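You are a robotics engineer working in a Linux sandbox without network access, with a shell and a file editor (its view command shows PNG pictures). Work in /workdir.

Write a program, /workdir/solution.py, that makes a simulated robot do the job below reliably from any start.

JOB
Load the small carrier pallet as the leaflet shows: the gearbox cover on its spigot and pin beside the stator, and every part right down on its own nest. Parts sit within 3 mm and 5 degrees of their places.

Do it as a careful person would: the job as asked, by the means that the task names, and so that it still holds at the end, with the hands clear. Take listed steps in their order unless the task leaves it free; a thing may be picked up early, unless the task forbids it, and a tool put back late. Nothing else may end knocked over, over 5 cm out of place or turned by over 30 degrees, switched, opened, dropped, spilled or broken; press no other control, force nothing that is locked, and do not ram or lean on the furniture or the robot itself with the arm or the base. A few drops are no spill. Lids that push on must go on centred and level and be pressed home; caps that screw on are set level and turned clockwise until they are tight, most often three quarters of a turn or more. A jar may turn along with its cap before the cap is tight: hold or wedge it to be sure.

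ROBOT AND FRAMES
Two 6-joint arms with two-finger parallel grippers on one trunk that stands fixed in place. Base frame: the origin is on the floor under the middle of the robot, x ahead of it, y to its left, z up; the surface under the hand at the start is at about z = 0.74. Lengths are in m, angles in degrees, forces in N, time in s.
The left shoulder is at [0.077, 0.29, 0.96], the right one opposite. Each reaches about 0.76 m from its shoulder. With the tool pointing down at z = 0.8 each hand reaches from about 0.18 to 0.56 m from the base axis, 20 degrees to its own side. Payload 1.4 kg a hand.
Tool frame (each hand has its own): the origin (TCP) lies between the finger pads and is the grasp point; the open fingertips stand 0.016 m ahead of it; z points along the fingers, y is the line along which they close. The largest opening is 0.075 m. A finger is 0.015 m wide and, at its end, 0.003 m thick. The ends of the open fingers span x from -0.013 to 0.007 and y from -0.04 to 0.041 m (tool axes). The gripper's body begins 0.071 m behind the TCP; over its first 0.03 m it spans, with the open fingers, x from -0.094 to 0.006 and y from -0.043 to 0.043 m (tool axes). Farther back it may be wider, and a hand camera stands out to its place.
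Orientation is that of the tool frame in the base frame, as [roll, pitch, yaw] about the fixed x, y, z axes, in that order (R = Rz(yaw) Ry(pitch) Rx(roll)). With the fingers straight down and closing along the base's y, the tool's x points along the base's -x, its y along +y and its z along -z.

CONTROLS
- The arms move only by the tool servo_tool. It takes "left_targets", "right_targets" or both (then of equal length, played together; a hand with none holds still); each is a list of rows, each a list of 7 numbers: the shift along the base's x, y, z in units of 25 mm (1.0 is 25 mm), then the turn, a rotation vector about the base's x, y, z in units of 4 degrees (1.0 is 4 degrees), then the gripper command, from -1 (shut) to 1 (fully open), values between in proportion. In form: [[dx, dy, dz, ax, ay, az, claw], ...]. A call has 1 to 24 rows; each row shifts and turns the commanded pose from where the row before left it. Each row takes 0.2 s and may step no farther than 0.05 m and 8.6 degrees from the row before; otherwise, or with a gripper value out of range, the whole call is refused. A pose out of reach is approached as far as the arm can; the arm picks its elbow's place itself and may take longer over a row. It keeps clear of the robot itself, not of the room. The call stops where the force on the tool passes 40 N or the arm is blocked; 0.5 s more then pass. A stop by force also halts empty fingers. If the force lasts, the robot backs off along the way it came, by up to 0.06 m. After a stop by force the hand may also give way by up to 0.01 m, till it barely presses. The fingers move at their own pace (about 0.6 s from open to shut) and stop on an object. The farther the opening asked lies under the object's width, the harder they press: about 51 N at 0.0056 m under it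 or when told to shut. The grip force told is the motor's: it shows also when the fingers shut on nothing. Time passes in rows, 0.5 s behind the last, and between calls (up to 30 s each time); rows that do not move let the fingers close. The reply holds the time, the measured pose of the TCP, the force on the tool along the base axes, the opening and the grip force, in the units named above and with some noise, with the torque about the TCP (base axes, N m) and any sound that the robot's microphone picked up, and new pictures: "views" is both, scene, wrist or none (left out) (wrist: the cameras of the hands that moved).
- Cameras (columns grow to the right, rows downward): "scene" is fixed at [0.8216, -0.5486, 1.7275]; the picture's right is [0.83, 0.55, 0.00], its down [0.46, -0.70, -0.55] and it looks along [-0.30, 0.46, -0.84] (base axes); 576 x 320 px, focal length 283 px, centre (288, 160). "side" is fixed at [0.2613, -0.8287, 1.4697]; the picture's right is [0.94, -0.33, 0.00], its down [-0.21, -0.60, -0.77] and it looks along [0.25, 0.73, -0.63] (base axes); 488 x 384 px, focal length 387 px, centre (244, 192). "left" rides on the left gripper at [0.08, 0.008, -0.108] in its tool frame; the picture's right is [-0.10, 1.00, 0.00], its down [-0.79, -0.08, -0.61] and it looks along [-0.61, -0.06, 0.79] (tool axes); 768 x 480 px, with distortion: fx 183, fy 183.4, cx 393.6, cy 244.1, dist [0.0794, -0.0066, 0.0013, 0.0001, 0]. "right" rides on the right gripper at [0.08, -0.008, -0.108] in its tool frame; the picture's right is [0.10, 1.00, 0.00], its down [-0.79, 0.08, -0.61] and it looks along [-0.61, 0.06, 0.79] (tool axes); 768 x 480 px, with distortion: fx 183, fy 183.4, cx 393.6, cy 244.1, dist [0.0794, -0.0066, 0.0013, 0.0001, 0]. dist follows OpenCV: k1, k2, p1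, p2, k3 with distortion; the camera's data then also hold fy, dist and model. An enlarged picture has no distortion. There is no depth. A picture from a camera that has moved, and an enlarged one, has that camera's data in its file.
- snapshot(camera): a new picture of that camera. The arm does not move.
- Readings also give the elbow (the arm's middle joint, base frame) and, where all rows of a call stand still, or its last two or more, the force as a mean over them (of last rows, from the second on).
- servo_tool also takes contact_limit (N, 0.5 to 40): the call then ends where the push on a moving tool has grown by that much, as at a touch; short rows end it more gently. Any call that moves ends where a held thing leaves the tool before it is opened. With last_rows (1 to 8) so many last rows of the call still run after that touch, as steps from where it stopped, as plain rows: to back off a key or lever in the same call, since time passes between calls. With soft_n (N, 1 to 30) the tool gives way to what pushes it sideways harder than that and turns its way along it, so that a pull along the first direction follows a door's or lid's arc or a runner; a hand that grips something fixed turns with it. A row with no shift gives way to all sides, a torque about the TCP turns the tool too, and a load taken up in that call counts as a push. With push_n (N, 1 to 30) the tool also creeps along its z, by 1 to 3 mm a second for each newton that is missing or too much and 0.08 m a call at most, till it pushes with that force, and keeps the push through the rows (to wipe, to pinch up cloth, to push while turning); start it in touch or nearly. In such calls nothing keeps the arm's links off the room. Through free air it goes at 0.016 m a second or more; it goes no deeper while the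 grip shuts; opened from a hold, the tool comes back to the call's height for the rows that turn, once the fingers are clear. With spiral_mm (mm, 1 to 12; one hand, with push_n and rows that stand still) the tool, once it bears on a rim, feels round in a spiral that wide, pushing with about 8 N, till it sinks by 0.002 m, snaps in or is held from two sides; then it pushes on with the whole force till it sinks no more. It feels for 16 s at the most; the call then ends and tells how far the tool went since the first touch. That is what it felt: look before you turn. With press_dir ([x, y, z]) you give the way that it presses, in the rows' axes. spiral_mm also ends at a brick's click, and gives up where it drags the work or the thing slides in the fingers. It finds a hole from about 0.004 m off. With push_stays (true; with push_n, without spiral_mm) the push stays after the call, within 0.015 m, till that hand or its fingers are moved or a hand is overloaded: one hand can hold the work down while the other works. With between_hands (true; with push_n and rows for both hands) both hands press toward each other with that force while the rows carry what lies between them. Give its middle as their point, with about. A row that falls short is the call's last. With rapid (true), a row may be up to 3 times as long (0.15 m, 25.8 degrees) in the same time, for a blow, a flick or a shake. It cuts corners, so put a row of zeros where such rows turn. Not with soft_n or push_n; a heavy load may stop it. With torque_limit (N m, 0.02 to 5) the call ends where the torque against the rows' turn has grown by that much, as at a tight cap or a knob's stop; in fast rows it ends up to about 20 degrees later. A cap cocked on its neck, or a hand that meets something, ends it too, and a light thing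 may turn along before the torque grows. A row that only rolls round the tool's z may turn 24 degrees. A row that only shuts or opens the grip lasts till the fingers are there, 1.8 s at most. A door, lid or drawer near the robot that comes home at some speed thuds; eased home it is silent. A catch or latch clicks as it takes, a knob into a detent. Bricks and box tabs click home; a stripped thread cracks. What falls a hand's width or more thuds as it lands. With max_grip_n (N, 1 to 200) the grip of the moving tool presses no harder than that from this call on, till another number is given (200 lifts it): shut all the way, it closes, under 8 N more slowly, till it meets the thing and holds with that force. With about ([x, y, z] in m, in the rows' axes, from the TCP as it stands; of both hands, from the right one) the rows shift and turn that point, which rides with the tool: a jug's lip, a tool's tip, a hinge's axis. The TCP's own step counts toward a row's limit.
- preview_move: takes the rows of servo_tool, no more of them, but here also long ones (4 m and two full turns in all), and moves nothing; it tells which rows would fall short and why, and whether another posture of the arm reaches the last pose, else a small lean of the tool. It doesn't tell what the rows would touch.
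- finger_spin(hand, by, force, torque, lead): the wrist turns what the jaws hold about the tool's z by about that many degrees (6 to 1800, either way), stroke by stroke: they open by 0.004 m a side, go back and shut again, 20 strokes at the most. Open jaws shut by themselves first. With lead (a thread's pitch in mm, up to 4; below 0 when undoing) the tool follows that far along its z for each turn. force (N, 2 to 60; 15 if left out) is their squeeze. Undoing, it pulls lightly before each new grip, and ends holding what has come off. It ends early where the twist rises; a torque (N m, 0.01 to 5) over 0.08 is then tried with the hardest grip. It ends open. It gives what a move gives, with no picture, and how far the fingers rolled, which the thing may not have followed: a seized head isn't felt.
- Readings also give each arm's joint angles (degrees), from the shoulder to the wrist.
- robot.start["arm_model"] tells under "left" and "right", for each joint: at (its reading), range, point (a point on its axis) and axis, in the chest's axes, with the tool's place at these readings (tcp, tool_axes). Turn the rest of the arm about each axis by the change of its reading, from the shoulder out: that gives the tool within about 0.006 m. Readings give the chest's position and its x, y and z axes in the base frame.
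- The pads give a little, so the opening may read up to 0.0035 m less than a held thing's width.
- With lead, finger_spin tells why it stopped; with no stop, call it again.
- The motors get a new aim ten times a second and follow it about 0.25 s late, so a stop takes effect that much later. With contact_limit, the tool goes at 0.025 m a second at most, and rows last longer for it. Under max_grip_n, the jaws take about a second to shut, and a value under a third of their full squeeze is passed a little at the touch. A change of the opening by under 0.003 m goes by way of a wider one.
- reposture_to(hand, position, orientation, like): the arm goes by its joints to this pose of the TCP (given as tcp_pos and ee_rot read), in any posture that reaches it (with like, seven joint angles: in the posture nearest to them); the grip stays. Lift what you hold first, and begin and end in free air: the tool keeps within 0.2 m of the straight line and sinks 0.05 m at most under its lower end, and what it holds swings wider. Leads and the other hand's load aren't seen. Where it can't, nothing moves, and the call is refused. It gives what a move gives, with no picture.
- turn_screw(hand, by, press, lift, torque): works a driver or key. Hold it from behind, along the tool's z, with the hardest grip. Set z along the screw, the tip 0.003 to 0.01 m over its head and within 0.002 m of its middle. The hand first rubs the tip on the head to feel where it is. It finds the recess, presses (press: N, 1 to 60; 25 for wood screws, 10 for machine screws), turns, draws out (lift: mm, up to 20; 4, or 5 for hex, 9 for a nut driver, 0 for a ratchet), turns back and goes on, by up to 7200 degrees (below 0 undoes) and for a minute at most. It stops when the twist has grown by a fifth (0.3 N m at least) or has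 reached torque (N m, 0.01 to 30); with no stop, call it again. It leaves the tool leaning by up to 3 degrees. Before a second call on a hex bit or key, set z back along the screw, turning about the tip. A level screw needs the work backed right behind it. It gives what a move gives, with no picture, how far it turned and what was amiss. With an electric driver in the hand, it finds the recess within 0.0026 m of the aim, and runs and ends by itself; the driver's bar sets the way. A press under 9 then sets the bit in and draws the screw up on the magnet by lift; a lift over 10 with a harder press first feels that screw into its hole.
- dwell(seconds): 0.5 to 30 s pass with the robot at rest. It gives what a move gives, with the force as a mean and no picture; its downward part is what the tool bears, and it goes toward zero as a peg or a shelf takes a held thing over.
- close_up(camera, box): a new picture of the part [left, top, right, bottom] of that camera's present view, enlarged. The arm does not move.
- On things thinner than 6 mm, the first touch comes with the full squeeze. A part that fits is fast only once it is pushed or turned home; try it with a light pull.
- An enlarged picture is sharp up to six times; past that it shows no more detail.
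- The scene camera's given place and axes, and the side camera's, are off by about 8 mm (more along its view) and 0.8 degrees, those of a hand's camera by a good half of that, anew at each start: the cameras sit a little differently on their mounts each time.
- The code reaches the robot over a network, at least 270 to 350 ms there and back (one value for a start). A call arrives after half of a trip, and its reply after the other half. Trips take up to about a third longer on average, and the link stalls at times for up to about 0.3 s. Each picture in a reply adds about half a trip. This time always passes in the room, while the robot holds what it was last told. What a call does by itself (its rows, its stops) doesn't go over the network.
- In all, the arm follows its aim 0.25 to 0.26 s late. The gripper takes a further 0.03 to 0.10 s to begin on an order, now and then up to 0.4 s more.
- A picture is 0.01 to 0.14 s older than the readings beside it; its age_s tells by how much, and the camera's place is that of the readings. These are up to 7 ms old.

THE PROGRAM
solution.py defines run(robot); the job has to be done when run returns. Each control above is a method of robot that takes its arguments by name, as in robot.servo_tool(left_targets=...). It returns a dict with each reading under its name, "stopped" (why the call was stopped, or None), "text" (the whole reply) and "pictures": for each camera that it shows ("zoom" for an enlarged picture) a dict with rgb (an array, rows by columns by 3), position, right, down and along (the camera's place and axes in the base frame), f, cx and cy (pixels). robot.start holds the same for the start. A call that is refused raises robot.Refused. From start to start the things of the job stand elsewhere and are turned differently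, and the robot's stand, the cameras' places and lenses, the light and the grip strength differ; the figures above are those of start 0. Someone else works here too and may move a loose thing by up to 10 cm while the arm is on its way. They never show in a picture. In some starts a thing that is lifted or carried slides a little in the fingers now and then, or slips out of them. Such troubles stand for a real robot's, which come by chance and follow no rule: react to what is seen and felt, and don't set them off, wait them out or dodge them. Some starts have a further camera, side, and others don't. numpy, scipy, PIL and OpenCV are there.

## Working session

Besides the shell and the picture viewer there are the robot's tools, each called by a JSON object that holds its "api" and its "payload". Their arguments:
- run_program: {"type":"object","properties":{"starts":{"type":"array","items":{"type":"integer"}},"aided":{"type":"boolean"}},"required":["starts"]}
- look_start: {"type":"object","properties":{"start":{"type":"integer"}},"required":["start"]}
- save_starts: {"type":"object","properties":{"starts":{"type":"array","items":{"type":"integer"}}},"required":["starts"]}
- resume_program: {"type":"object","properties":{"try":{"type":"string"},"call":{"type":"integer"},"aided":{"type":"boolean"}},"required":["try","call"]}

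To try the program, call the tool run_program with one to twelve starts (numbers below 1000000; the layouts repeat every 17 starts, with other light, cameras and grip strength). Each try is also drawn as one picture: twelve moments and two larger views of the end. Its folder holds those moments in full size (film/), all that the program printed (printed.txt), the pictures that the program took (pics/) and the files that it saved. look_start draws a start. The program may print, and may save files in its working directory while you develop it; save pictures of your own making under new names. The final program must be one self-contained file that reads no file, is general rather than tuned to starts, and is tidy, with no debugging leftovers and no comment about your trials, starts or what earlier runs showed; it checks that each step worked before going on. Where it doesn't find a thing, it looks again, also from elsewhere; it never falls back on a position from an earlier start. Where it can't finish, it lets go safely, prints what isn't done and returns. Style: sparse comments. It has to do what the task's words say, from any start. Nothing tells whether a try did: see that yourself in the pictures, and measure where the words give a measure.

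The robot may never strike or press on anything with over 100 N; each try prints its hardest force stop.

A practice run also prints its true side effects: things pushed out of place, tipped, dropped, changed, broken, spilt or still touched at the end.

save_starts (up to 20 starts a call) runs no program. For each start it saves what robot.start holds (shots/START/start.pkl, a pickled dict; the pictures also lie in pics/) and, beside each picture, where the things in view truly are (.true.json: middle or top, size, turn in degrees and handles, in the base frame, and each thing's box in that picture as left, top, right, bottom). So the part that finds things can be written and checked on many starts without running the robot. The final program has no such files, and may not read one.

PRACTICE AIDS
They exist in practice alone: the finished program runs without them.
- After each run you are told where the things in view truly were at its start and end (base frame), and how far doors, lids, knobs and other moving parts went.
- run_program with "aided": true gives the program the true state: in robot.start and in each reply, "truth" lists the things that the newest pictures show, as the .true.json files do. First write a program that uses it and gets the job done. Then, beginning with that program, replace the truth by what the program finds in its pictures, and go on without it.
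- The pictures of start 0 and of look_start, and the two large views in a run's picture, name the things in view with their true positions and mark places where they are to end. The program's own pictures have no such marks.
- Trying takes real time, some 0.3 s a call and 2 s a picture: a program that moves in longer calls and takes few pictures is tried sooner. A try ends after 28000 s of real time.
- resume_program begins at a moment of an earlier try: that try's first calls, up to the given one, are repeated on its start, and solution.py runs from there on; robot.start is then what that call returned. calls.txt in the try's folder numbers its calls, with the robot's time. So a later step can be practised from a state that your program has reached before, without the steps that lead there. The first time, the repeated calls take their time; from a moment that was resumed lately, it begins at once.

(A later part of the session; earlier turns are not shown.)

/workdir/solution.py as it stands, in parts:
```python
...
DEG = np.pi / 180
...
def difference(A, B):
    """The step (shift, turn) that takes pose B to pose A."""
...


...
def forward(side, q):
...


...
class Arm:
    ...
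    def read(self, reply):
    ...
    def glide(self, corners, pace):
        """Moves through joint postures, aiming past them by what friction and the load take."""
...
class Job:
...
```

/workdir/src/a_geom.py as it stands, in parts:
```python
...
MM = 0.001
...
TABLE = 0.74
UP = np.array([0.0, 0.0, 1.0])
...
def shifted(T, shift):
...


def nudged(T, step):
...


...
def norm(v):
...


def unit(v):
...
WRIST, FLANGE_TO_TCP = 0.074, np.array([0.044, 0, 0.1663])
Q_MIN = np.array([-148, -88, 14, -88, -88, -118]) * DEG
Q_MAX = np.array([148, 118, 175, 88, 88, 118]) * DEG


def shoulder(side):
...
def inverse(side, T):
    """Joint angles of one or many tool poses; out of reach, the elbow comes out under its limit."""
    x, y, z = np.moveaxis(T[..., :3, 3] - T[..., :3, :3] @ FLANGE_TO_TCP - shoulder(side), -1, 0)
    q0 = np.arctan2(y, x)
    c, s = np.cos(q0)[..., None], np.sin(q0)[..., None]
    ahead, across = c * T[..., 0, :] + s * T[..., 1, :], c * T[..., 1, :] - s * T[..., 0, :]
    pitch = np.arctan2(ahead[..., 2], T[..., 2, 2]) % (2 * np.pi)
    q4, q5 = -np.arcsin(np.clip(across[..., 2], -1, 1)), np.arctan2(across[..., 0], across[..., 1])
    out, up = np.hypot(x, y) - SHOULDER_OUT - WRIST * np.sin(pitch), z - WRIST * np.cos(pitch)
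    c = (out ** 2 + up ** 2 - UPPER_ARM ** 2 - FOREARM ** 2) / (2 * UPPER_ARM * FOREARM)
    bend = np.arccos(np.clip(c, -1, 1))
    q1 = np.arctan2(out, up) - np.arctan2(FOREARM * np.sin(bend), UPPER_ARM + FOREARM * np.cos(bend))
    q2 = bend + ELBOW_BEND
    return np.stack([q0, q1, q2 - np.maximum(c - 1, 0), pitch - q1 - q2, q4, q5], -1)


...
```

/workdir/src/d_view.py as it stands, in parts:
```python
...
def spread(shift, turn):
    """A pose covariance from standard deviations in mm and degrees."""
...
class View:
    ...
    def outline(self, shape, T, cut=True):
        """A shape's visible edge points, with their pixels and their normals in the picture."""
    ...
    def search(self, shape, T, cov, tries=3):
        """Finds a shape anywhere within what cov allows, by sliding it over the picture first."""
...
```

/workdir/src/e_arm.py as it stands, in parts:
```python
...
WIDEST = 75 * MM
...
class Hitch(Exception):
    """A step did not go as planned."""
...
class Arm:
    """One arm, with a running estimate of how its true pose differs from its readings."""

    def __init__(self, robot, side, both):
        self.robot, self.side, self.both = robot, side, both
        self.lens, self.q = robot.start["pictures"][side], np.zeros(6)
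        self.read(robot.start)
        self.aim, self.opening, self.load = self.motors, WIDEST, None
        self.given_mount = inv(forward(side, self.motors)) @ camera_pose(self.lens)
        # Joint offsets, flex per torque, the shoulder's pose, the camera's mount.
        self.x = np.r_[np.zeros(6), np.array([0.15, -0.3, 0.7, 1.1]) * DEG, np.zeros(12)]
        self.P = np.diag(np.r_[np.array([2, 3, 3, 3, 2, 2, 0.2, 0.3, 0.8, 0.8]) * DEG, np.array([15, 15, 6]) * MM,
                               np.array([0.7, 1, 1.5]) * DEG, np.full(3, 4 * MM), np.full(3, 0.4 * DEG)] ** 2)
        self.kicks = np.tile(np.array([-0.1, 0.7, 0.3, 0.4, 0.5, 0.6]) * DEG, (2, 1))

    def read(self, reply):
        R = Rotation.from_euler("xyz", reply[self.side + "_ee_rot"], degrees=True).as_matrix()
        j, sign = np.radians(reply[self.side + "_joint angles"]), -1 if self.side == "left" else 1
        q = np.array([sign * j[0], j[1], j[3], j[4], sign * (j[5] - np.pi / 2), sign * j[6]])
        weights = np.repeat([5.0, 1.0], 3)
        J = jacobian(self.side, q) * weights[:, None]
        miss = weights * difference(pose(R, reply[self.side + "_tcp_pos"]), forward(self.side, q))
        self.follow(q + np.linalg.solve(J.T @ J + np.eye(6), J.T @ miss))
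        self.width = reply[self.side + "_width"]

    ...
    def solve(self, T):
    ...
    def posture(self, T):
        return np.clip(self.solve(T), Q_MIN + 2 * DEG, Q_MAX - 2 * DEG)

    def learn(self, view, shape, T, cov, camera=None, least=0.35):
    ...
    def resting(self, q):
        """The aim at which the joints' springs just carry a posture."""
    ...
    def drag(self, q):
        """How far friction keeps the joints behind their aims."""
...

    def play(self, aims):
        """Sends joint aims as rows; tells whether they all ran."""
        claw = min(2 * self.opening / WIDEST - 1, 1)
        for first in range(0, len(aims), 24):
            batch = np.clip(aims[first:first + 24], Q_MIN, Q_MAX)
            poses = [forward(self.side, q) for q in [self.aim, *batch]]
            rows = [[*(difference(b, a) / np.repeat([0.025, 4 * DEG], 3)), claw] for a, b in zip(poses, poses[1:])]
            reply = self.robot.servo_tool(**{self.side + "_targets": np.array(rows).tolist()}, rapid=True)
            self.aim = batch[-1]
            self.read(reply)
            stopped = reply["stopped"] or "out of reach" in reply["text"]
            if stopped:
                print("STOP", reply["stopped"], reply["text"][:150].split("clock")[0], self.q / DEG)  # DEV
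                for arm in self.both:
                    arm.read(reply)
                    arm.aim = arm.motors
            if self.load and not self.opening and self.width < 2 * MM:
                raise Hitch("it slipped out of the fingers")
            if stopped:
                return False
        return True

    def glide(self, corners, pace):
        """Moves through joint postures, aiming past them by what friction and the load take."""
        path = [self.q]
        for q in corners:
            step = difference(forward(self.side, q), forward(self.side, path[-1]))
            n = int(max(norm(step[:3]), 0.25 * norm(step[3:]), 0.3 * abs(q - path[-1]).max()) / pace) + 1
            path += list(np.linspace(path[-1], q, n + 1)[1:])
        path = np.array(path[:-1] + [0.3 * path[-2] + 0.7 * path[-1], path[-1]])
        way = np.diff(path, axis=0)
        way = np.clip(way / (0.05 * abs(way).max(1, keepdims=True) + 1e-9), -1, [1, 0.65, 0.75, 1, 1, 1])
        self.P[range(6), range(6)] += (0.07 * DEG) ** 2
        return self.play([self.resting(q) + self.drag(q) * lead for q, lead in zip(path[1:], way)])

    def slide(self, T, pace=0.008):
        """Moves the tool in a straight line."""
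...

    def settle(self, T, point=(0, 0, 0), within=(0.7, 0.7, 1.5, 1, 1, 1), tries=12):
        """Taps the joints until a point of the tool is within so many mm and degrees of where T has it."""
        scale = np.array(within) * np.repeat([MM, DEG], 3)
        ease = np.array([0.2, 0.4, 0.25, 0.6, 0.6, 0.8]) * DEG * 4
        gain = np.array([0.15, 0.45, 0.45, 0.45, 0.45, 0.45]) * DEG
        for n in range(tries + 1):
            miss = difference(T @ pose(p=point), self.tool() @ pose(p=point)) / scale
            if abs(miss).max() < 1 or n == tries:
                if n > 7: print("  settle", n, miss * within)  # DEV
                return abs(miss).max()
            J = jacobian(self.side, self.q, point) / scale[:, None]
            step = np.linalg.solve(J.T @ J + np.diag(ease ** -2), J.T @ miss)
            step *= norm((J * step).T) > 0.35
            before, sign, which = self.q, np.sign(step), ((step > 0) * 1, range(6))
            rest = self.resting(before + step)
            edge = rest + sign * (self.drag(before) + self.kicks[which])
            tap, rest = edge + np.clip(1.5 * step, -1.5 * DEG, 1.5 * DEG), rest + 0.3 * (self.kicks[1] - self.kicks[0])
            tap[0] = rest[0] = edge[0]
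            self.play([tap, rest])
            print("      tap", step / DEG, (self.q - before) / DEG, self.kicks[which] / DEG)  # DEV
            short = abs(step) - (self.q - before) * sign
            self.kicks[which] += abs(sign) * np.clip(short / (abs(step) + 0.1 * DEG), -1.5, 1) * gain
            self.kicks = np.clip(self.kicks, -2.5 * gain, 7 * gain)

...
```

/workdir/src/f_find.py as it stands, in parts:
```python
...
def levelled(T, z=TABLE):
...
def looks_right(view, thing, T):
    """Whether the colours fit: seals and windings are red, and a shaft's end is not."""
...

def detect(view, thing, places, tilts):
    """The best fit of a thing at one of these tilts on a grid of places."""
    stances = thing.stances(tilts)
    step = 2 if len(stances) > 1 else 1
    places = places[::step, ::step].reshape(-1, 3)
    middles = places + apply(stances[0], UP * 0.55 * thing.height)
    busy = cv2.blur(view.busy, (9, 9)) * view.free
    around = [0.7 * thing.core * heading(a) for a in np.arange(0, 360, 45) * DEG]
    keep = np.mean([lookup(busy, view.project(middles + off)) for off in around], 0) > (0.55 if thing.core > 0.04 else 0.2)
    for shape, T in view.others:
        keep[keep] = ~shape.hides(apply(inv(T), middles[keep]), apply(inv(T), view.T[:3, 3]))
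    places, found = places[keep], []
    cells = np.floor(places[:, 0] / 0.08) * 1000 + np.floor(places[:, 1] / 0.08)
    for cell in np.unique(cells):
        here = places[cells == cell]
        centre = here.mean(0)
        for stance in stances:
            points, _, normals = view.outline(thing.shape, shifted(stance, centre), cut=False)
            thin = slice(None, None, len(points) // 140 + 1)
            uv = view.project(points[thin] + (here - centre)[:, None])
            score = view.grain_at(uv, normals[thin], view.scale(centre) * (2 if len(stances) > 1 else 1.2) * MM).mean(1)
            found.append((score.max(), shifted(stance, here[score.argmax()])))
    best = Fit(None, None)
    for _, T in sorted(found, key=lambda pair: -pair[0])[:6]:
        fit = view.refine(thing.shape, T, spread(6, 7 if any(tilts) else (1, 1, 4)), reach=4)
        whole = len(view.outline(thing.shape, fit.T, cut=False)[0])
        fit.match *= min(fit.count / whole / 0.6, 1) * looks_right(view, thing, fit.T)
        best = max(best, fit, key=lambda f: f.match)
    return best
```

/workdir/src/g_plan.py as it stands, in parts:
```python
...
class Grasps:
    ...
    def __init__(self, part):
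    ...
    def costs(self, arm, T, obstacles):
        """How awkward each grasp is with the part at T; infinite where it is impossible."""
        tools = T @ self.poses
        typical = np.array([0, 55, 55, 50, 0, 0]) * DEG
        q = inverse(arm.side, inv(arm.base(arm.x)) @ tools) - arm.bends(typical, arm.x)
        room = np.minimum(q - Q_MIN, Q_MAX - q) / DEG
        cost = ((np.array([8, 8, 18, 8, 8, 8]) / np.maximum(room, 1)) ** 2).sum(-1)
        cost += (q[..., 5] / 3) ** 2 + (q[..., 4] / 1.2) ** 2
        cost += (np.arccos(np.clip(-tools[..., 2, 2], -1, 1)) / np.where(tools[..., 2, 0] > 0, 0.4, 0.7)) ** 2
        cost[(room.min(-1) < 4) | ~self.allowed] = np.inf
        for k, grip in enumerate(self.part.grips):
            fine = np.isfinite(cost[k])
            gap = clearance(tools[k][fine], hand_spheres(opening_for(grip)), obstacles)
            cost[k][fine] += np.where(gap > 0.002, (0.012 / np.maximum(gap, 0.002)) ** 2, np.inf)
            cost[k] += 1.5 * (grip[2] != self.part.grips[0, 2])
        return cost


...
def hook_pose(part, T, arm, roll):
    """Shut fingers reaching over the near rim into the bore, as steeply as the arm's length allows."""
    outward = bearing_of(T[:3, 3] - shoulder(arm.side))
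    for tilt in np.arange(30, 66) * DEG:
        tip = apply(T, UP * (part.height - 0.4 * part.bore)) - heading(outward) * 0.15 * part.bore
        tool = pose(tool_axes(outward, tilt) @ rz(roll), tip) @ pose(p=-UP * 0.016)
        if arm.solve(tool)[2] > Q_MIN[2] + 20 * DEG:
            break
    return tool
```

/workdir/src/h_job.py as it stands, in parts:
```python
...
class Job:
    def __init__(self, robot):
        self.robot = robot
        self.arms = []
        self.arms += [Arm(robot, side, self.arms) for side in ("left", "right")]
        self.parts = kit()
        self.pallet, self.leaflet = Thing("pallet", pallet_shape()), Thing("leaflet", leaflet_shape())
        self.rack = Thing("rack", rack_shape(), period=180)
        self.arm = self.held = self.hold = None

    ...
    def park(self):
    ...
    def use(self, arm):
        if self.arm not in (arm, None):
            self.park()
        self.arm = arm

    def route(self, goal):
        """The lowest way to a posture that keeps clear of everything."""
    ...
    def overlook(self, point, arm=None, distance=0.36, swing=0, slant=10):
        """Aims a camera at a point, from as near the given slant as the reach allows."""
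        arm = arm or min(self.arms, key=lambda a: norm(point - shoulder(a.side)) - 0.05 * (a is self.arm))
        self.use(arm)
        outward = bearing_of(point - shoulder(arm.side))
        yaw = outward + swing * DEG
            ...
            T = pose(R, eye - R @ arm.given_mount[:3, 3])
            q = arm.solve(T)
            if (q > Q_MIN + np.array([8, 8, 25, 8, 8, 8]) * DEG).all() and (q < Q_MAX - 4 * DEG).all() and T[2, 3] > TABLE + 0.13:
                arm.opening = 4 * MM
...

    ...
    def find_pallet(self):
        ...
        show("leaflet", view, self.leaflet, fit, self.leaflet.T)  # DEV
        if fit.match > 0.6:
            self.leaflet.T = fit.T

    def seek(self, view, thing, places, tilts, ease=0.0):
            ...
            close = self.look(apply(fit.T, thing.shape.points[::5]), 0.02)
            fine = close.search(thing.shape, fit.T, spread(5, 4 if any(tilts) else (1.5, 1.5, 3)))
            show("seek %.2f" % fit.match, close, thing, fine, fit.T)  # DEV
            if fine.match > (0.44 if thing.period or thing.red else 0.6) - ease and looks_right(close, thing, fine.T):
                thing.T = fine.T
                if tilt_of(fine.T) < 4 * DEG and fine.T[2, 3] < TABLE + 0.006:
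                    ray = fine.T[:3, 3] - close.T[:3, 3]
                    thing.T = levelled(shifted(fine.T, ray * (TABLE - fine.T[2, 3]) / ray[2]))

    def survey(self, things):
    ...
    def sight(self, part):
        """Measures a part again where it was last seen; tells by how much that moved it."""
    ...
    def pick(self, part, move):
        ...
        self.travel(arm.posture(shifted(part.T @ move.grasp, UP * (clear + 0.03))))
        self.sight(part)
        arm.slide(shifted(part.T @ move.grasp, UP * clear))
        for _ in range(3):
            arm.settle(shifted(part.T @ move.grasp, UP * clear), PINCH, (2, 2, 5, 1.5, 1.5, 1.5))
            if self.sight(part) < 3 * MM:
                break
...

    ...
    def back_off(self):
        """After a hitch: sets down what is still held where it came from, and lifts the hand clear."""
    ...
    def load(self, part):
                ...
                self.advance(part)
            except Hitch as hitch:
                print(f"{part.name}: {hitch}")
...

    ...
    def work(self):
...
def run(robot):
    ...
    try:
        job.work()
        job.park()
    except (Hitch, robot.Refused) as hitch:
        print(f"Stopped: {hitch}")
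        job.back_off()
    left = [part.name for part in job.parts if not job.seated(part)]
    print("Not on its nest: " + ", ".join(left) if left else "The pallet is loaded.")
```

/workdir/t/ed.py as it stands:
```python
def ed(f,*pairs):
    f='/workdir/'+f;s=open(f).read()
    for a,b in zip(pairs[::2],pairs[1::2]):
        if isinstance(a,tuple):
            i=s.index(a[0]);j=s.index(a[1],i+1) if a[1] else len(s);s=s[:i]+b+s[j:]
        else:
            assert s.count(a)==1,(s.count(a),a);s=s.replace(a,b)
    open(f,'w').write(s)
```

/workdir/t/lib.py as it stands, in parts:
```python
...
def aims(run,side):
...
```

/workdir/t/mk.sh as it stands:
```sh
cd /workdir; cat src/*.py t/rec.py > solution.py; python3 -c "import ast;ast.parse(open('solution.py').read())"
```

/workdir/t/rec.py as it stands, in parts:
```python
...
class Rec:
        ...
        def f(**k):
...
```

```bash
cd /workdir && cat > t/exp16.py <<'E'


def run(robot):
    job = Job(robot); arm = job.arms[1]; job.arm = arm
    def send(aims, rapid=True):
        poses = [forward('right', q) for q in [arm.aim, *aims]]; b4 = arm.motors
        rows = [[*(difference(b, a) / np.repeat([0.025, 4 * DEG], 3)), 1] for a, b in zip(poses, poses[1:])]
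        r = robot.servo_tool(right_targets=np.array(rows).tolist(), rapid=rapid); arm.read(r); arm.aim = aims[-1]
        if r['stopped'] or 'reach' in r['text']: print('STOP', r['stopped'])
        return '%s' % ((arm.motors - arm.aim)[1:4] / DEG)
    e = np.eye(6) * DEG; n = e[1] - 2 * e[2] + e[3]
    for q3 in 55, 45, 38, 32:
        a = np.array([-30, 85 - q3 / 2, q3, 45 - q3 / 2, 0, 0]) * DEG
        arm.glide([a], 0.03)
        def centre():
            return send([a + (e[1] + e[2] + e[3]) * s for s in (3.5, -3.5, 3, -3, 2.6, -2.6, 2.2, -2.2, 1.8, -1.8, 0)])
        print('Q3', q3, centre())
        print(' null', send([a + 2.5 * n]), send([a + 2.5 * n] * 6), send([a]), send([a] * 6), send([a - 2.5 * n]), send([a - 2.5 * n] * 6), send([a]), send([a] * 6))
        for rapid in True, False:
            print(' J2', rapid, centre(), *[send([a + e[1] * s, a], rapid) for s in (3.2, -3.4, 3.2, 3.2, -3.4, -3.4)])
        print(' J2slow', centre(), *[send([a + e[1] * s * k for k in (0.5, 1, 1, 0.5, 0)]) for s in (2.6, -2.8, 2.6, 2.6, -2.8, -2.8)])
        print(' J4', centre(), *[send([a + e[3] * s, a]) for s in (3.2, -3.2, 3.2)])
        print(' J3', centre(), *[send([a + e[2] * s, a]) for s in (1.8, -2.3, 1.8, 1.8, -2.3, -2.3)])
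E
cat src/*.py t/exp16.py t/rec.py > solution.py
```

```text
(no output)
```

{"api": "run_program", "payload": {"starts": [1], "aided": true}}

```text
start 1: the program crashed; ended at 6 s after 2 calls; force stops 0; side effects: none; picture: runs/016_start1/film.png
truly, at the start (base frame, m): small gearbox cover middle [0.618, 0.379, 0.763], turned 104.0 degrees; small wound stator middle [0.743, -0.457, 0.762], turned -121.0 degrees; small end shield middle [0.322, 0.156, 0.756], turned 155.0 degrees; small drive gear middle [0.302, -0.239, 0.753], turned -60.0 degrees; pinion shaft middle [0.451, -0.306, 0.77], turned -169.0 degrees; finished rotor middle [0.299, -0.386, 0.782], turned 121.0 degrees; wide sealed bearing middle [0.384, -0.419, 0.747], turned 50.0 degrees; narrow sealed bearing middle [0.458, -0.424, 0.745], turned -124.0 degrees; small carrier pallet middle [0.57, -0.05, 0.766], turned -90.0 degrees
truly, at the end (base frame, m): small gearbox cover middle [0.618, 0.379, 0.763], turned 104.0 degrees; small wound stator middle [0.743, -0.457, 0.762], turned -121.0 degrees; small end shield middle [0.322, 0.156, 0.756], turned 155.0 degrees; small drive gear middle [0.302, -0.239, 0.753], turned -60.0 degrees; pinion shaft middle [0.451, -0.306, 0.77], turned -169.0 degrees; finished rotor middle [0.299, -0.386, 0.782], turned 121.0 degrees; wide sealed bearing middle [0.384, -0.419, 0.747], turned 50.0 degrees; narrow sealed bearing middle [0.458, -0.424, 0.745], turned -124.0 degrees; tape measure middle [0.885, -0.58, 0.773], turned -70.0 degrees; small carrier pallet middle [0.57, -0.05, 0.766], turned -90.0 degrees
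used(got["refused"])
Refused: row 2 steps farther than a row can; nothing moved

Traceback (most recent call last):
  File "solution.py", line 1490, in run
    _run(_rec)
    ~~~~^^^^^^
  File "solution.py", line 1448, in run
    print('Q3', q3, centre())
                    ~~~~~~^^
  File "solution.py", line 1447, in centre
    return send([a + (e[1] + e[2] + e[3]) * s for s in (3.5, -3.5, 3, -3, 2.6, -2.6, 2.2, -2.2, 1.8, -1.8, 0)])
  File "solution.py", line 1439, in send
    r = robot.servo_tool(right_targets=np.array(rows).tolist(), rapid=rapid); arm.read(r); arm.aim = aims[-1]
  File "solution.py", line 1469, in f
    r = getattr(s.r, name)(**k); s.add(name, k, r); return r
Refused: row 2 steps farther than a row can; nothing moved
```

```bash
cd /workdir && cat runs/016_start1/out.txt | cut -c1-300
```

```text
Traceback (most recent call last):
  File "solution.py", line 1490, in run
    _run(_rec)
    ~~~~^^^^^^
  File "solution.py", line 1448, in run
    print('Q3', q3, centre())
                    ~~~~~~^^
  File "solution.py", line 1447, in centre
    return send([a + (e[1] + e[2] + e[3]) * s for s in (3.5, -3.5, 3, -3, 2.6, -2.6, 2.2, -2.2, 1.8, -1.8, 0)])
  File "solution.py", line 1439, in send
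    r = robot.servo_tool(right_targets=np.array(rows).tolist(), rapid=rapid); arm.read(r); arm.aim = aims[-1]
  File "solution.py", line 1469, in f
    r = getattr(s.r, name)(**k); s.add(name, k, r); return r
Refused: row 2 steps farther than a row can; nothing moved
cpu 0
```

```bash
cd /workdir && sed -i 's/for s in (3.5, -3.5, 3, -3, 2.6, -2.6, 2.2, -2.2, 1.8, -1.8, 0)/for s in (3.5, 0, -3.5, 0, 3, 0, -3, 0, 2.6, 0, -2.6, 0, 2.2, 0, -2.2, 0, 1.8, -1.8, 0)/' t/exp16.py && cat src/*.py t/exp16.py t/rec.py > solution.py
```

```text
(no output)
```

{"api": "run_program", "payload": {"starts": [1], "aided": true}}

```text
start 1: the program ran to its end; ended at 328 s after 168 calls; force stops 0; side effects: none; picture: runs/017_start1/film.png
truly, at the start (base frame, m): small gearbox cover middle [0.618, 0.379, 0.763], turned 104.0 degrees; small wound stator middle [0.743, -0.457, 0.762], turned -121.0 degrees; small end shield middle [0.322, 0.156, 0.756], turned 155.0 degrees; small drive gear middle [0.302, -0.239, 0.753], turned -60.0 degrees; pinion shaft middle [0.451, -0.306, 0.77], turned -169.0 degrees; finished rotor middle [0.299, -0.386, 0.782], turned 121.0 degrees; wide sealed bearing middle [0.384, -0.419, 0.747], turned 50.0 degrees; narrow sealed bearing middle [0.458, -0.424, 0.745], turned -124.0 degrees; small carrier pallet middle [0.57, -0.05, 0.766], turned -90.0 degrees
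truly, at the end (base frame, m): small gearbox cover middle [0.618, 0.379, 0.763], turned 104.0 degrees; small wound stator middle [0.743, -0.457, 0.762], turned -121.0 degrees; small end shield middle [0.322, 0.156, 0.756], turned 155.0 degrees; small drive gear middle [0.302, -0.239, 0.753], turned -60.0 degrees; pinion shaft middle [0.451, -0.306, 0.77], turned -169.0 degrees; finished rotor middle [0.299, -0.386, 0.782], turned 121.0 degrees; wide sealed bearing middle [0.384, -0.419, 0.747], turned 50.0 degrees; narrow sealed bearing middle [0.458, -0.424, 0.745], turned -124.0 degrees; tape measure middle [0.885, -0.58, 0.773], turned -70.0 degrees; small carrier pallet middle [0.57, -0.05, 0.766], turned -90.0 degrees
 -2.2  0.7] [ 0.6 -1.3  0.7] [ 0.7 -1.2  0.8] [ 0.7 -1.   0.8] [ 0.6 -2.5  0.8]
```

```bash
cd /workdir && cat runs/017_start1/out.txt | cut -c1-300
```

```text
Q3 55 [0.1 1.1 -0.4]
 null [-2.4 2.5 -2.2] [-2.4 2.5 -2.1] [0.1 0.2 0.5] [0.1 0.3 0.4] [2.6 0. 1.4] [2.1 0. 0.9] [-0.4 1.3 -1.3] [-0.3 1.2 -1.2]
 J2 True [-0.2 0.9 -0.2] [0.1 0.8 -0.2] [0. 0.7 -0.2] [0.1 0.7 -0.2] [0.1 0.7 -0.2] [-0. 0.7 -0.2] [-0. 0.7 -0.2]
 J2 False [0.3 0.5 -0.2] [0.3 0.5 -0.2] [0.2 0.5 -0.2] [0.3 0.5 -0.2] [0.5 0.2 -0.3] [0.4 0.1 -0.3] [0.4 0. -0.3]
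 J2slow [0.1 2. -0.6] [0.1 2. -0.6] [0.1 1. -0.6] [0.4 0.3 -0.3] [0.4 0.3 -0.3] [0.4 0.2 -0.3] [0.4 0.2 -0.3]
 J4 [0.3 -0.1 -0.1] [0.3 -0.1 0.3] [0.3 -0.2 -0.3] [0.3 -0.1 0.8]
 J3 [0.3 0.3 -0. ] [0.3 0.8 -0. ] [0.3 0.2 -0.1] [0.3 0.2 -0. ] [0.3 0.2 -0. ] [0.3 0.1 -0.1] [0.3 0.1 -0.1]
Q3 45 [0.3 0.9 -0.2]
 null [-2.3 1.9 -1.9] [-2.2 1.9 -1.7] [0.3 -1.1 0.9] [0.3 -0.9 0.9] [2.9 -0.8 2.1] [2.8 -0.8 1.3] [0.2 2.3 -1.3] [0.2 2.1 -1.3]
 J2 True [0.1 -1.5 0.1] [0.7 -0.8 0.2] [0.5 -0.7 0.2] [0.5 -0.7 0.2] [0.5 -0.6 0.2] [0.6 -0.6 0.2] [0.4 -0.3 0.1]
 J2 False [-0.3 1.6 -0.8] [-0.3 1.6 -0.8] [-0.3 1.6 -0.8] [0. 1.2 -0.8] [0. 0.7 -0.5] [0. 0.2 -0.3] [0. 0.3 -0.3]
 J2slow [0.6 1.4 -1. ] [0.6 1.2 -0.8] [0.3 1.2 -0.8] [0.9 0.3 -0.6] [0.9 0.3 -0.5] [0.5 0.2 -0.5] [0.4 0.2 -0.4]
 J4 [0. -1.5 0.7] [-0. -1.1 1.1] [0. -1.1 0.2] [0. -0.7 0.6]
 J3 [-0.2 -0.2 0.1] [-0.2 -0.3 0.1] [-0.2 -0.8 0.1] [-0.2 -0.7 0.1] [-0.1 0.1 0.2] [-0.1 -0. 0.2] [-0.2 0. 0.2]
Q3 38 [0.9 -0.4 0.6]
 null [-1.8 2.6 -1.7] [-1.8 1.7 -1.5] [0.9 -0.7 1.1] [0.9 -0.7 1.1] [3.1 -1.1 2.2] [2.8 -1.1 1.5] [0.2 0.9 -0.9] [0.2 0.9 -0.9]
 J2 True [0.7 0.1 -0.2] [0.8 -0. -0.2] [0.6 -0. -0. ] [0.5 0.8 -0.1] [0.5 0.8 -0.1] [0.5 0.1 -0.1] [0.5 -0.8 0.2]
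 J2 False [-0.7 1.6 -0.3] [-0.7 2.6 -0.4] [-0.8 2.7 -0.6] [-0.8 1.1 -0.8] [0.7 -0.2 -0. ] [0.8 0.3 0. ] [0.6 0.3 -0.2]
 J2slow [1.1 0.5 0.5] [1. 0.5 0.4] [-0.9 1.3 0.1] [0.2 0.3 0. ] [0.3 0.1 0. ] [0.3 -0.5 0.2] [0.2 -0.6 0.2]
 J4 [0.3 2.4 -0.7] [0.1 1.6 0.2] [0.2 1.2 -0.4] [0.1 1. 0.3]
 J3 [0.7 -1.4 0.8] [0.6 -0.5 0.7] [0.7 -1.4 0.7] [0.6 -0.3 0.7] [0.7 0.1 0.7] [0.7 -1.6 0.7] [0.7 -1.2 0.7]
Q3 32 [0.5 -1.6 0.5]
 null [-1.9 1. -1.4] [-1.5 0.7 -0.9] [1.6 -1.8 2. ] [1.5 -1.3 1.6] [3.3 -1.2 2.4] [2.9 -1.2 1.6] [0.1 0.5 -1. ] [0.1 0.5 -1. ]
 J2 True [-1. -0.9 -1. ] [1. -1.2 0.1] [0.9 -0.1 0. ] [0.9 -0.3 0. ] [1. -0.4 0.1] [0.7 -1.5 0.4] [0.9 -0.9 0.7]
 J2 False [-1. -2. 0.] [-0.5 0.8 0.4] [-0.6 0.9 0.3] [0.9 -0.4 0.2] [1.8 -3. 1.1] [1.6 -2.8 1. ] [1.1 -1.3 1.4]
 J2slow [-0.1 -0. 0.2] [2.3 -2. 1.1] [0.2 -1.1 1.1] [1.6 -1.6 1. ] [1.7 -0.4 0.6] [0.6 -0.3 1.1] [0.5 -0.2 1. ]
 J4 [1. -0.3 0.3] [0.9 -0. 0.8] [0.8 -0.1 -0.1] [0.8 -0.7 1.3]
 J3 [0.8 -0.7 0.4] [0.6 -0.8 0.4] [0.6 -2.2 0.7] [0.6 -1.3 0.7] [0.7 -1.2 0.8] [0.7 -1. 0.8] [0.6 -2.5 0.8]
cpu 1
```

```bash
cd /workdir && cat > /tmp/e.py <<'E'
exec(open('/workdir/t/ed.py').read())
ed('src/a_geom.py','Q_MIN = np.array([-148, -88, 14, -88, -88, -118]) * DEG','Q_MIN = np.array([-148, -88, 22, -88, -88, -118]) * DEG',
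'''Q_MAX = np.array([148, 118, 175, 88, 88, 118]) * DEG
''','''Q_MAX = np.array([148, 118, 175, 88, 88, 118]) * DEG
STRAIGHTEST = 36 * DEG  # With a straighter elbow the arm gets hard to steer.
''',
'''"""Joint angles of one or many tool poses; out of reach, the elbow comes out under its limit."""''','''"""Joint angles of one or many tool poses; out of reach, the elbow comes out straight."""''',
'q2 - np.maximum(c - 1, 0), pitch','q2, pitch')
ed('src/e_arm.py',
'''    def __init__(self, robot, side, both):
        self.robot, self.side, self.both = robot, side, both''','''    def __init__(self, robot, side):
        self.robot, self.side = robot, side''',
'self.aim, self.opening, self.load = self.motors, WIDEST, None','self.aim, self.adrift, self.opening, self.load = self.motors, False, WIDEST, None',
'''        j, sign = np.radians(reply[self.side + "_joint angles"]), -1 if self.side == "left" else 1
''','''        self.angles = reply[self.side + "_joint angles"]
        j, sign = np.radians(self.angles), -1 if self.side == "left" else 1
''',
'''        return np.clip(self.solve(T), Q_MIN + 2 * DEG, Q_MAX - 2 * DEG)
''','''        q = self.solve(T)
        q += max(STRAIGHTEST - q[2], 0) * np.array([0, -0.5, 1, -0.5, 0, 0])
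        return np.clip(q, Q_MIN + 2 * DEG, Q_MAX - 2 * DEG)
''',
('    def play(self, aims):','    def glide('),'''    def anchor(self):
        """Rows are only steps, so after a stop the aim is set outright, which is refused near things."""
        aim = np.clip(self.resting(self.motors), Q_MIN, Q_MAX)
        T = forward(self.side, aim)
        with suppress(self.robot.Refused):
            self.read(self.robot.reposture_to(hand=self.side, position=T[:3, 3].tolist(), like=list(self.angles),
                                              orientation=Rotation.from_matrix(T[:3, :3]).as_euler("xyz", True).tolist()))
            self.aim, self.adrift = aim, False
        if self.adrift: print("  adrift")  # DEV

    def rows(self, aims):
        poses = [forward(self.side, q) for q in aims]
        return np.array([difference(b, a) for a, b in zip(poses, poses[1:])]) / np.repeat([0.025, 4 * DEG], 3)

    def play(self, aims):
        """Sends joint aims as rows; tells whether they all ran."""
        if self.adrift:
            self.anchor()
        path, claw = [self.aim], min(2 * self.opening / WIDEST - 1, 1)
        for q in np.clip(aims, Q_MIN, Q_MAX):
            length = norm(self.rows([path[-1], q]).reshape(2, 3)).max()
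            path += list(np.linspace(path[-1], q, int(length / 5.5) + 2)[1:])
        for first in range(0, len(path) - 1, 24):
            batch = path[first:first + 25]
            reply = self.robot.servo_tool(**{self.side + "_targets": [[*row, claw] for row in self.rows(batch).tolist()]}, rapid=True)
            self.read(reply)
            stopped = bool(reply["stopped"]) or "out of reach" in reply["text"]
            if stopped: print("STOP", reply["stopped"], self.q / DEG)  # DEV
            self.aim = self.motors if stopped else batch[-1]
            self.adrift |= stopped
            if self.load and not self.opening and self.width < 2 * MM:
                raise Hitch("it slipped out of the fingers")
            if stopped:
                return False
        return True

''',
'''        return self.play([self.resting(q) + self.drag(q) * lead for q, lead in zip(path[1:], way)])
''','''        aims = [self.resting(q) + self.drag(q) * lead for q, lead in zip(path[1:], way)]
        for first in range(0, len(aims), 21):
            batch = aims[first:first + 21]
            if not self.play(batch + batch[-1:] + [self.resting(path[first + len(batch)])]):
                return False
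        return True
''',
'''within=(0.7, 0.7, 1.5, 1, 1, 1), tries=12):''','''within=(0.7, 0.7, 1.5, 1, 1, 1), tries=18):''',
'''            if abs(miss).max() < 1 or n == tries:''','''            if abs(miss).max() < max(n / 6, 1) or n == tries:''')
ed('src/g_plan.py',
'''        room = np.minimum(q - Q_MIN, Q_MAX - q) / DEG
        cost = ((np.array([8, 8, 18, 8, 8, 8]) / np.maximum(room, 1)) ** 2).sum(-1)
''','''        room = np.minimum(q - Q_MIN, Q_MAX - q) / DEG
        room[..., 2] = (q[..., 2] - STRAIGHTEST) / DEG
        cost = ((np.array([8, 8, 13, 8, 8, 8]) / np.maximum(room, 1)) ** 2).sum(-1)
''','if arm.solve(tool)[2] > Q_MIN[2] + 20 * DEG:','if arm.solve(tool)[2] > STRAIGHTEST + 10 * DEG:')
ed('src/h_job.py',
'''        self.arms = []
        self.arms += [Arm(robot, side, self.arms) for side in ("left", "right")]
''','''        self.arms = [Arm(robot, side) for side in ("left", "right")]
''',
'''            self.park()
        self.arm = arm
''','''            self.park()
            arm.adrift = True
        self.arm = arm
''','np.array([8, 8, 25, 8, 8, 8])','np.array([8, 8, 18, 8, 8, 8])')
E
python3 /tmp/e.py; cat t/pl.py; grep -rn "Arm(" t/*.py | grep -v exp | head
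```

```text
exec(open('/workdir/t/lib.py').read())
import json
np.set_printoptions(precision=0)
FULL={'cover':'small gearbox cover','stator':'small wound stator','rotor':'finished rotor','gear':'small drive gear','shield':'small end shield','wide bearing':'wide sealed bearing','narrow bearing':'narrow sealed bearing','pinion':'pinion shaft'}
def world(s):
    class R: start=pickle.load(open(f'/workdir/shots/{s}/start.pkl','rb'))
    th={t['name']:t for f in glob.glob(f'/workdir/shots/{s}/pics/*.true.json') for t in json.load(open(f))['things']}
    j=Job(R);P=lambda t:pose(rz((t['yaw']+90)*DEG),[*t['centre'][:2],t['foot_top_z'][0]])
    j.pallet.T=levelled(P(th['small carrier pallet']));j.leaflet.T=j.pallet.T@pose(p=[.187,0,0])
    for p in j.parts:
        t=th[FULL[p.name]];p.T=P(t)@pose(p=[0,.0215*(p.name=='cover'),0])
        if t['tilt']>45: p.T=pose(rz((t['yaw']+90)*DEG)@ry(t['tilt']*DEG),t['centre'])@pose(p=-UP*p.height/2)
    return j
if __name__=='__main__':
  for s in sys.argv[2:]:
    j=world(s)
    for p in j.parts:
        if p.name in sys.argv[1] or sys.argv[1]=='all':
            t0=time.time();print(s,'r%.0f'%(1000*min(norm((p.T[:3,3]-shoulder(a.side))[:2]) for a in j.arms)),getattr(j.blocker(p),'name',''),end=' ')
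            plan_move(p,j.arms,j.pallet.T,j.scenery(p))
            if time.time()-t0>8: print('   %.0fs'%(time.time()-t0))
        p.T=j.pallet.T@p.nest
if __name__=='__main__' and sys.argv[1]=='lying':
    j=world(6)
    for p in j.parts[:2]: p.T=j.pallet.T@p.nest
    for p in j.parts[2],j.parts[7]:
      if p.name=='pinion':
        for o in j.parts[:7]: o.T=j.pallet.T@o.nest
      for S in p.stances([90])[::6]:
        p.T=shifted(S,[.453,-.366,TABLE]);t0=time.time();print(round(bearing_of(p.T[:3,2])/DEG),end=' ');plan_move(p,j.arms,j.pallet.T,j.scenery(p));print('%.0fs'%(time.time()-t0),end=' ')
t/an10.py:11:    arm=Arm(rb,side);A=aims(run,side);D=[]
t/e2.py:12:    arms=[Arm(robot,s) for s in('left','right')]
```

```bash
cd /workdir && sed -i 's/batch + batch\[-1:\] + \[self/batch + 2 * batch[-1:] + [self/' src/e_arm.py && (python3 t/pl.py "cover stator" 0 1 2 3 4 5 6 7 8 > /tmp/a.txt & python3 t/pl.py "cover stator" 9 10 11 12 13 14 15 16 > /tmp/b.txt; wait); cat /tmp/a.txt /tmp/b.txt | sed 's/  */ /g;s/\. / /g;s/\[ /[/g;s/plan //'
```

```text
0 r667 cover 4.8/3.5 here 2.3 left tilt 50 [0 40.] [69 105 38 0.] [12 66 54 8 10 8.] [-23 54 66 21 -38 -40.]
0 r703 stator 20.3/8.6 here 6.5 right tilt 55 [50 42.] [80 -360 0 0.] [3 74 44 6 -10 -7.] [9 56 79 -7 27 21.]
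1 r566 cover 11.8/2.5 here 0.8 left tilt 30 [0 40.] [-40 360 0 90.] [3 57 62 33 -15 -28.] [7 46 81 44 29 75.]
1 r701 stator 7.0/6.3 here 4.4 right tilt 55 [-42 26.] [69 -105 27 0.] [-14 73 45 6 14 10.] [12 45 95 -17 10 7.]
2 r675 cover 15.3/4.5 here 2.4 left tilt 50 [0 40.] [20 360 0 80.] [4 68 50 9 -2 -2.] [13 52 81 4 31 31.]
2 r738 stator inf/inf here inf
3 r616 cover 3.0/2.6 here 1.3 left tilt 40 [0 40.] [69 105 38 0.] [4 61 58 22 -17 -21.] [-11 53 64 24 18 23.]
3 r687 stator 16.2/4.9 here 2.8 right tilt 55 [-42 26.] [20 -420 0 15.] [-6 68 55 0 9 6.] [3 50 85 27 54 70.]
4 r576 cover 7.3/1.2 here 0.9 left tilt 25 [0 40.] [69 105 38 0.] [78 69 44 57 23 -111.] [26 42 88 59 -24 64.]
4 r583 stator 2.7/2.1 here 1.1 left tilt 25 [-42 26.] [69 -105 27 0.] [-4 62 52 41 12 28.] [13 29 107 24 17 40.]
5 r694 cover 15.3/4.5 here 3.1 left tilt 55 [0 40.] [80 420 0 75.] [4 71 49 3 -5 -4.] [19 55 79 -2 35 29.]
5 r651 stator 14.2/4.0 here 1.9 right tilt 45 [42 26.] [-40 -420 0 20.] [-8 66 51 23 -28 -31.] [-3 54 74 34 42 65.]
6 r599 cover 4.3/2.8 here 1.1 left tilt 45 [0 40.] [69 105 38 0.] [-7 63 54 31 -37 -46.] [-19 59 56 23 21 23.]
6 r670 stator 4.5/4.1 here 2.3 right tilt 50 [42 26.] [69 -105 27 0.] [-9 66 55 8 -17 -15.] [20 50 82 -3 12 10.]
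7 r557 cover 3.0/2.4 here 0.8 left tilt 40 [0 40.] [69 105 38 0.] [7 47 87 7 13 16.] [-24 59 53 25 -3 -3.]
7 r612 stator 13.1/3.2 here 1.4 right tilt 35 [42 26.] [-40 -420 0 0.] [-22 63 53 35 -25 -39.] [-12 59 60 44 32 64.]
8 r680 cover 4.9/3.8 here 2.5 left tilt 55 [0 40.] [69 105 38 0.] [16 67 56 0 10 7.] [-14 44 94 -15 0 0.]
8 r653 stator 4.7/4.3 here 2.2 right tilt 50 [42 26.] [69 -105 27 0.] [-6 63 61 10 -28 -27.] [30 60 60 10 19 17.]
9 r609 cover 11.8/2.4 here 1.3 left tilt 40 [0 40.] [20 360 0 95.] [18 61 58 23 -21 -26.] [28 57 65 29 31 45.]
9 r728 stator inf/inf here inf
10 r703 cover 7.1/5.3 here 4.2 left tilt 60 [0 40.] [69 105 38 0.] [11 71 53 -6 -6 -4.] [-1 47 90 -10 37 26.]
10 r688 stator 16.7/5.1 here 2.8 right tilt 55 [-42 26.] [20 -480 0 0.] [-4 68 54 1 13 9.] [2 49 86 25 53 68.]
11 r585 cover 2.9/2.4 here 1.0 left tilt 40 [0 40.] [69 105 38 0.] [17 54 71 17 20 26.] [-22 56 60 24 -14 -17.]
11 r603 stator 3.3/3.2 here 1.2 right tilt 35 [-42 26.] [69 -105 27 0.] [-7 61 59 23 0 1.] [17 59 57 29 12 18.]
12 r693 cover 6.0/4.4 here 3.1 left tilt 55 [0 40.] [69 105 38 0.] [8 71 49 3 -4 -3.] [-4 57 63 23 46 45.]
12 r588 stator 9.1/3.2 here 1.1 right tilt 50 [-50 42.] [69 -105 27 0.] [-15 68 49 25 -39 -41.] [29 61 56 34 44 53.]
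13 r707 cover 19.4/6.3 here 4.4 left tilt 60 [0 40.] [20 420 0 80.] [8 72 50 -4 -6 -4.] [26 59 73 2 46 37.]
13 r728 stator inf/inf here inf
14 r583 cover 2.3/2.2 here 1.0 left tilt 35 [0 40.] [69 105 38 0.] [18 55 68 21 9 13.] [-12 53 63 28 -10 -14.]
14 r668 stator 17.2/4.5 here 2.2 right tilt 50 [42 26.] [-100 -300 0 -85.] [5 65 57 6 -12 -11.] [-1 36 109 34 -51 -91.]
15 r712 cover 19.3/7.2 here 5.1 left tilt 60 [0 40.] [20 360 0 65.] [4 74 46 -3 1 0.] [11 48 100 -27 23 14.]
15 r693 stator 5.7/5.5 here 3.2 right tilt 55 [-42 26.] [69 -105 27 0.] [-5 70 51 4 19 14.] [13 59 67 -4 -2 -2.]
16 r704 cover 19.4/5.4 here 4.3 left tilt 60 [0 40.] [-100 480 0 -65.] [12 71 52 -6 -1 -1.] [20 44 100 3 -55 -54.]
16 r653 stator 14.6/4.2 here 1.9 right tilt 45 [-42 26.] [20 -420 0 0.] [4 65 55 14 15 15.] [6 51 77 41 44 78.]
```

```bash
cd /workdir && grep -v -e tap -e down runs/014_start2/out.txt | sed 's/stopped in row//;s/(the readings.*one//;s/; the commanded.*one//' | awk '/plan cover/{c++} c>=1' | cut -c1-150 | head -48; echo ...; grep -e hooked -e pulled runs/014_start2/out.txt;  grep -v -e tap runs/014_start2/out.txt | tail -12 | cut -c1-150
```

```text
plan cover 14.5/4.1 here 2.1 left tilt 50 [0. 40.] [20. 360. 0. 65.] [2. 75. 40. 17. -11. -8.] [13. 58. 72. 13. 35. 37.]
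  #61 sight cover m0.47 n599 [5.2 -0.3 1.1 -0.5 0.5 0.1] truth [752. 369.] 0 27.0 0
STOP None [2.5 81.8 17.2 32.2 -10.8 -8. ]
  settle 12 [5.1 0.1 6.7 -0.1 -0.6 -0.3]
  #75 sight cover m0.46 n542 [-2.9 -1.3 0.2 -0.1 -0.2 -0.8] truth [751. 368.] 0 26.0 0
  settle 12 [3. 0.3 3.9 -0.2 1.3 0.2]
  #88 sight cover m0.43 n537 [-0.4 0.3 -0.5 -0.2 0. 0.1] truth [751. 368.] 0 26.0 0
  slid [4.7 0.9 8.7 0.1 -1.5 0.1]
  shut [0.1 0.5 1. -0.2 0.2 -0. ] 38.8
  #104 held w38.8 cover m0.45 n472 [0.2 -0.6 -0.9 -0.1 -0.8 0.2] truth [741. 368.] 12 26.0 0
  #106 held w38.8 cover m0.45 n468 [0.8 -0.3 0.2 -0.6 -1.4 0.2] truth [646. 361.] 0 -23.0 3
  #107 pallet m0.55 n1090 [0.2 -0.4 -0. -0. -0. 0. ]
  settle 12 [6.8 0.2 6.3 -0.5 0.9 -0.9]
  #121 held w38.8 cover m0.50 n467 [-0.7 -0.2 0.9 -0.4 0.3 0.7] truth [653. 351.] 0 -24.0 0
  #122 pallet m0.54 n1010 [0.7 0.2 -0.4 0.1 -0. 0.1]
  settle 12 [2.5 0.5 3.7 -0.2 0.7 -0.1]
  settle 12 [4.7 0.1 5. -0.4 1.6 -1.1]
  #148 held w38.8 cover m0.48 n466 [-0.6 0.1 -0.1 0.1 0.9 0.2] truth [655. 352.] 0 -24.0 1
  #149 pallet m0.54 n1003 [0.3 0.1 -0.1 0. 0. 0.1]
  settle 12 [3.2 0.8 3.5 -0.1 0.4 -0.1]
  settle 12 [4.9 0.5 5. -0.3 1.1 -0.7]
  #175 held w38.8 cover m0.48 n465 [-0.2 0.1 -0. 0.1 0.3 0.1] truth [654. 352.] 0 -24.0 1
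  #176 pallet m0.56 n1008 [0.1 -0.2 0. -0. -0. 0.1]
  settle 12 [2.1 0.6 3.1 -0.2 0.7 -0.1]
  settle 12 [4.7 0.3 4.8 -0.5 1.7 -0.9]
  #202 held w38.8 cover m0.46 n465 [-0.6 0.2 -0.1 0.3 0.9 0.2] truth [657. 352.] 0 -24.0 1
  #203 pallet m0.56 n995 [0.2 0. -0.2 0. -0. 0. ]
  settle 12 [1.9 0.3 3.2 -0.2 0.6 -0. ]
  #224 sight cover m0.47 n640 [-1.1 1.2 -0.9 -0.1 1.3 0.5] truth [662. 353.] 0 -24.0 0
plan cover 3.8/2.9 here 0.9 left tilt 45 [0. 40.] [69. 105. 38. 0.] [-1. 60. 65. 21. -32. -36.] [-17. 70. 37. 28. 2. 3.]
  #227 sight cover m0.51 n594 [0.3 -0.8 -0.6 -0.4 0.8 0.2] truth [662. 353.] 0 -24.0 0
  settle 12 [2.4 0.8 2.9 0.6 1.2 0.5]
  #241 sight cover m0.48 n582 [0.3 -0.7 0. -0.4 0.3 -0.4] truth [662. 353.] 0 -24.0 0
  slid [2.4 -0.1 8.7 0.5 -0.7 0. ]
  settle 10 [0.3 0.7 -0.1 0.7 0.1 -0.3]
  shut [1.2 1.1 0.6 0.8 -0.2 -0.2] 38.8
  #260 held w38.8 cover m0.45 n548 [0.4 -0.1 -0.4 -0.1 -0. 0.2] truth [664. 351.] 35 -24.0 4
  #262 held w38.8 cover m0.51 n548 [0.1 -0.1 0.8 -0.4 -0.7 -0.1] truth [672. 88.] 57 -90.0 3
  #263 pallet m0.66 n365 [-0. -0. 0.1 -0. 0.2 -0.1]
  settle 12 [5.8 -1.6 7.9 0.8 2.9 -0.3]
  #277 held w38.8 cover m0.52 n548 [-0. 0.1 0. 0.1 0.1 -0. ] truth [685. 84.] 48 -90.0 3
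  #278 pallet m0.66 n302 [-0.3 0.4 -0. 0.1 0.1 0.1]
  settle 12 [2. -0.7 8.6 0.7 2.8 0.3]
  settle 12 [5.1 -1.7 7.8 0.9 2.8 -0.2]
  #304 held w38.8 cover m0.52 n547 [0.7 -0.4 -0.1 -0.5 -1. -0.1] truth [686. 85.] 45 -90.0 4
  #305 pallet m0.65 n301 [-0.2 0. 0.1 0. 0.1 0. ]
  settle 12 [2.9 -0.6 8.2 1.3 4. 0.1]
  settle 12 [4.9 -2. 10.2 0.9 3.9 -0. ]
...
  hooked [-4.7 -0.6 -7.2 0.5 3.2 -0.2] [-10. 82. 37. 2. -2. 84.] 52
  pulled [-2.3 -1.7 -9.5 0.1 0.5 -0.3] [-0.2 -0.6 0.4 4.9 0.8 -1.1]
  shut [2. -1.1 2.6 -0. 0.5 -0.5] 28.0
STOP stopped in row 7 (right hand): the arm was blocked; the commanded pose is now the measured one [-5.7 79.4 28.3 27.4 18.4 11.4]
Stopped: row 1 steps farther than a row can; nothing moved
STOP stopped in row 4 (right hand): the arm was blocked; the commanded pose is now the measured one [-5.7 78.2 23.3 35.9 18.3 11. ]
STOP None [-5.6 83.9 20.6 26.3 18.4 11.4]
   down 18 [2.1 1.9 17.2 -0. 0.9 0.3]
STOP stopped in row 2 (right hand): the arm was blocked; the commanded pose is now the measured one [-5.6 85.1 19.9 27.7 18.5 12. ]
   down 15 [-0.4 -5.1 15.9 0.1 1.3 -0.4]
STOP stopped in row 2 (right hand): the arm was blocked; the commanded pose is now the measured one [-6.1 84.1 19.8 25.5 18.1 11.6]
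   down 12 [6.9 -4.7 22.4 0.2 -0.5 -0.2]
Not on its nest: cover, stator, rotor, gear, shield, wide bearing, narrow bearing, pinion
cpu 242
```

```bash
cd /workdir && cat > /tmp/e.py <<'E'
exec(open('/workdir/t/ed.py').read())
ed('src/f_find.py',
'''def detect(view''','''def credit(view, thing, fit):
    """A fit's match, lessened where little of the thing shows or its colours are wrong."""
    whole = len(view.outline(thing.shape, fit.T, cut=False)[0])
    return fit.match * min(fit.count / whole / 0.65, 1) * looks_right(view, thing, fit.T)


def detect(view''',
'''        whole = len(view.outline(thing.shape, fit.T, cut=False)[0])
        fit.match *= min(fit.count / whole / 0.6, 1) * looks_right(view, thing, fit.T)
''','''        fit.match = credit(view, thing, fit)
''')
ed('src/h_job.py',
'''            fine = close.search(thing.shape, fit.T, spread(5, 4 if any(tilts) else (1.5, 1.5, 3)))
''','''            ray = np.r_[unit(fit.T[:3, 3] - close.T[:3, 3]), 0, 0, 0]
            doubt = spread(4, 4 if any(tilts) else (1.5, 1.5, 3))
            fine = max((close.search(thing.shape, nudged(fit.T, ray * depth), doubt) for depth in (0, -0.012)), key=lambda f: f.match)
''',
'''            if fine.match > (0.44 if thing.period or thing.red else 0.6) - ease and looks_right(close, thing, fine.T):
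''','''            if credit(close, thing, fine) > (0.44 if thing.period or thing.red else 0.52 if any(tilts) else 0.6) - ease:
''',
'''                    ray = fine.T[:3, 3] - close.T[:3, 3]
                    thing.T = levelled(shifted(fine.T, ray * (TABLE - fine.T[2, 3]) / ray[2]))
''','''                    thing.T = levelled(nudged(fine.T, ray * (TABLE - fine.T[2, 3]) / ray[2]))
''',
'        if fit.match > 0.6:\n            self.leaflet.T','        if fit.match > 0.6 and fit.count > 60:\n            self.leaflet.T',
'''        self.sight(part)
        arm.slide(shifted(part.T @ move.grasp, UP * clear))
''','''        self.sight(part)
        if arm.solve(part.T @ move.grasp)[2] < STRAIGHTEST + 2 * DEG:
            raise Hitch("it is farther out than it seemed")
        arm.slide(shifted(part.T @ move.grasp, UP * clear))
''',
'            except Hitch as hitch:','            except (Hitch, self.robot.Refused) as hitch:',
'''        job.work()
        job.park()
    except (Hitch, robot.Refused) as hitch:
        print(f"Stopped: {hitch}")
        job.back_off()
''','''        job.work()
    except (Hitch, robot.Refused) as hitch:
        print(f"Stopped: {hitch}")
        job.back_off()
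    with suppress(Hitch, robot.Refused):
        job.park()
''')
ed('src/g_plan.py','''        typical = np.array([0, 55, 55, 50, 0, 0]) * DEG
''','''        typical = np.array([0, 65, 55, 15, 0, 0]) * DEG
''')
E
python3 /tmp/e.py; sh t/mk.sh
cat > t/s.sh <<'E'
#!/bin/sh
# summary of the latest run of each given start
for s in "$@"; do d=$(ls -d /workdir/runs/*_start$s | tail -1); echo "== $d"; grep -v -e '  tap' -e '  down' -e '^  #' -e '  slid' -e '  shut' $d/out.txt | sed 's/stopped in row//;s/(the readings.*one//;s/; the commanded.*one//;s/\. / /g' | sed '/^plan/s/\] \[[^]]*\] \[[^]]*\]$/]/' | cut -c1-150 | head -${N:-40}; done
E
chmod +x t/s.sh
```

```text
(no output)
```

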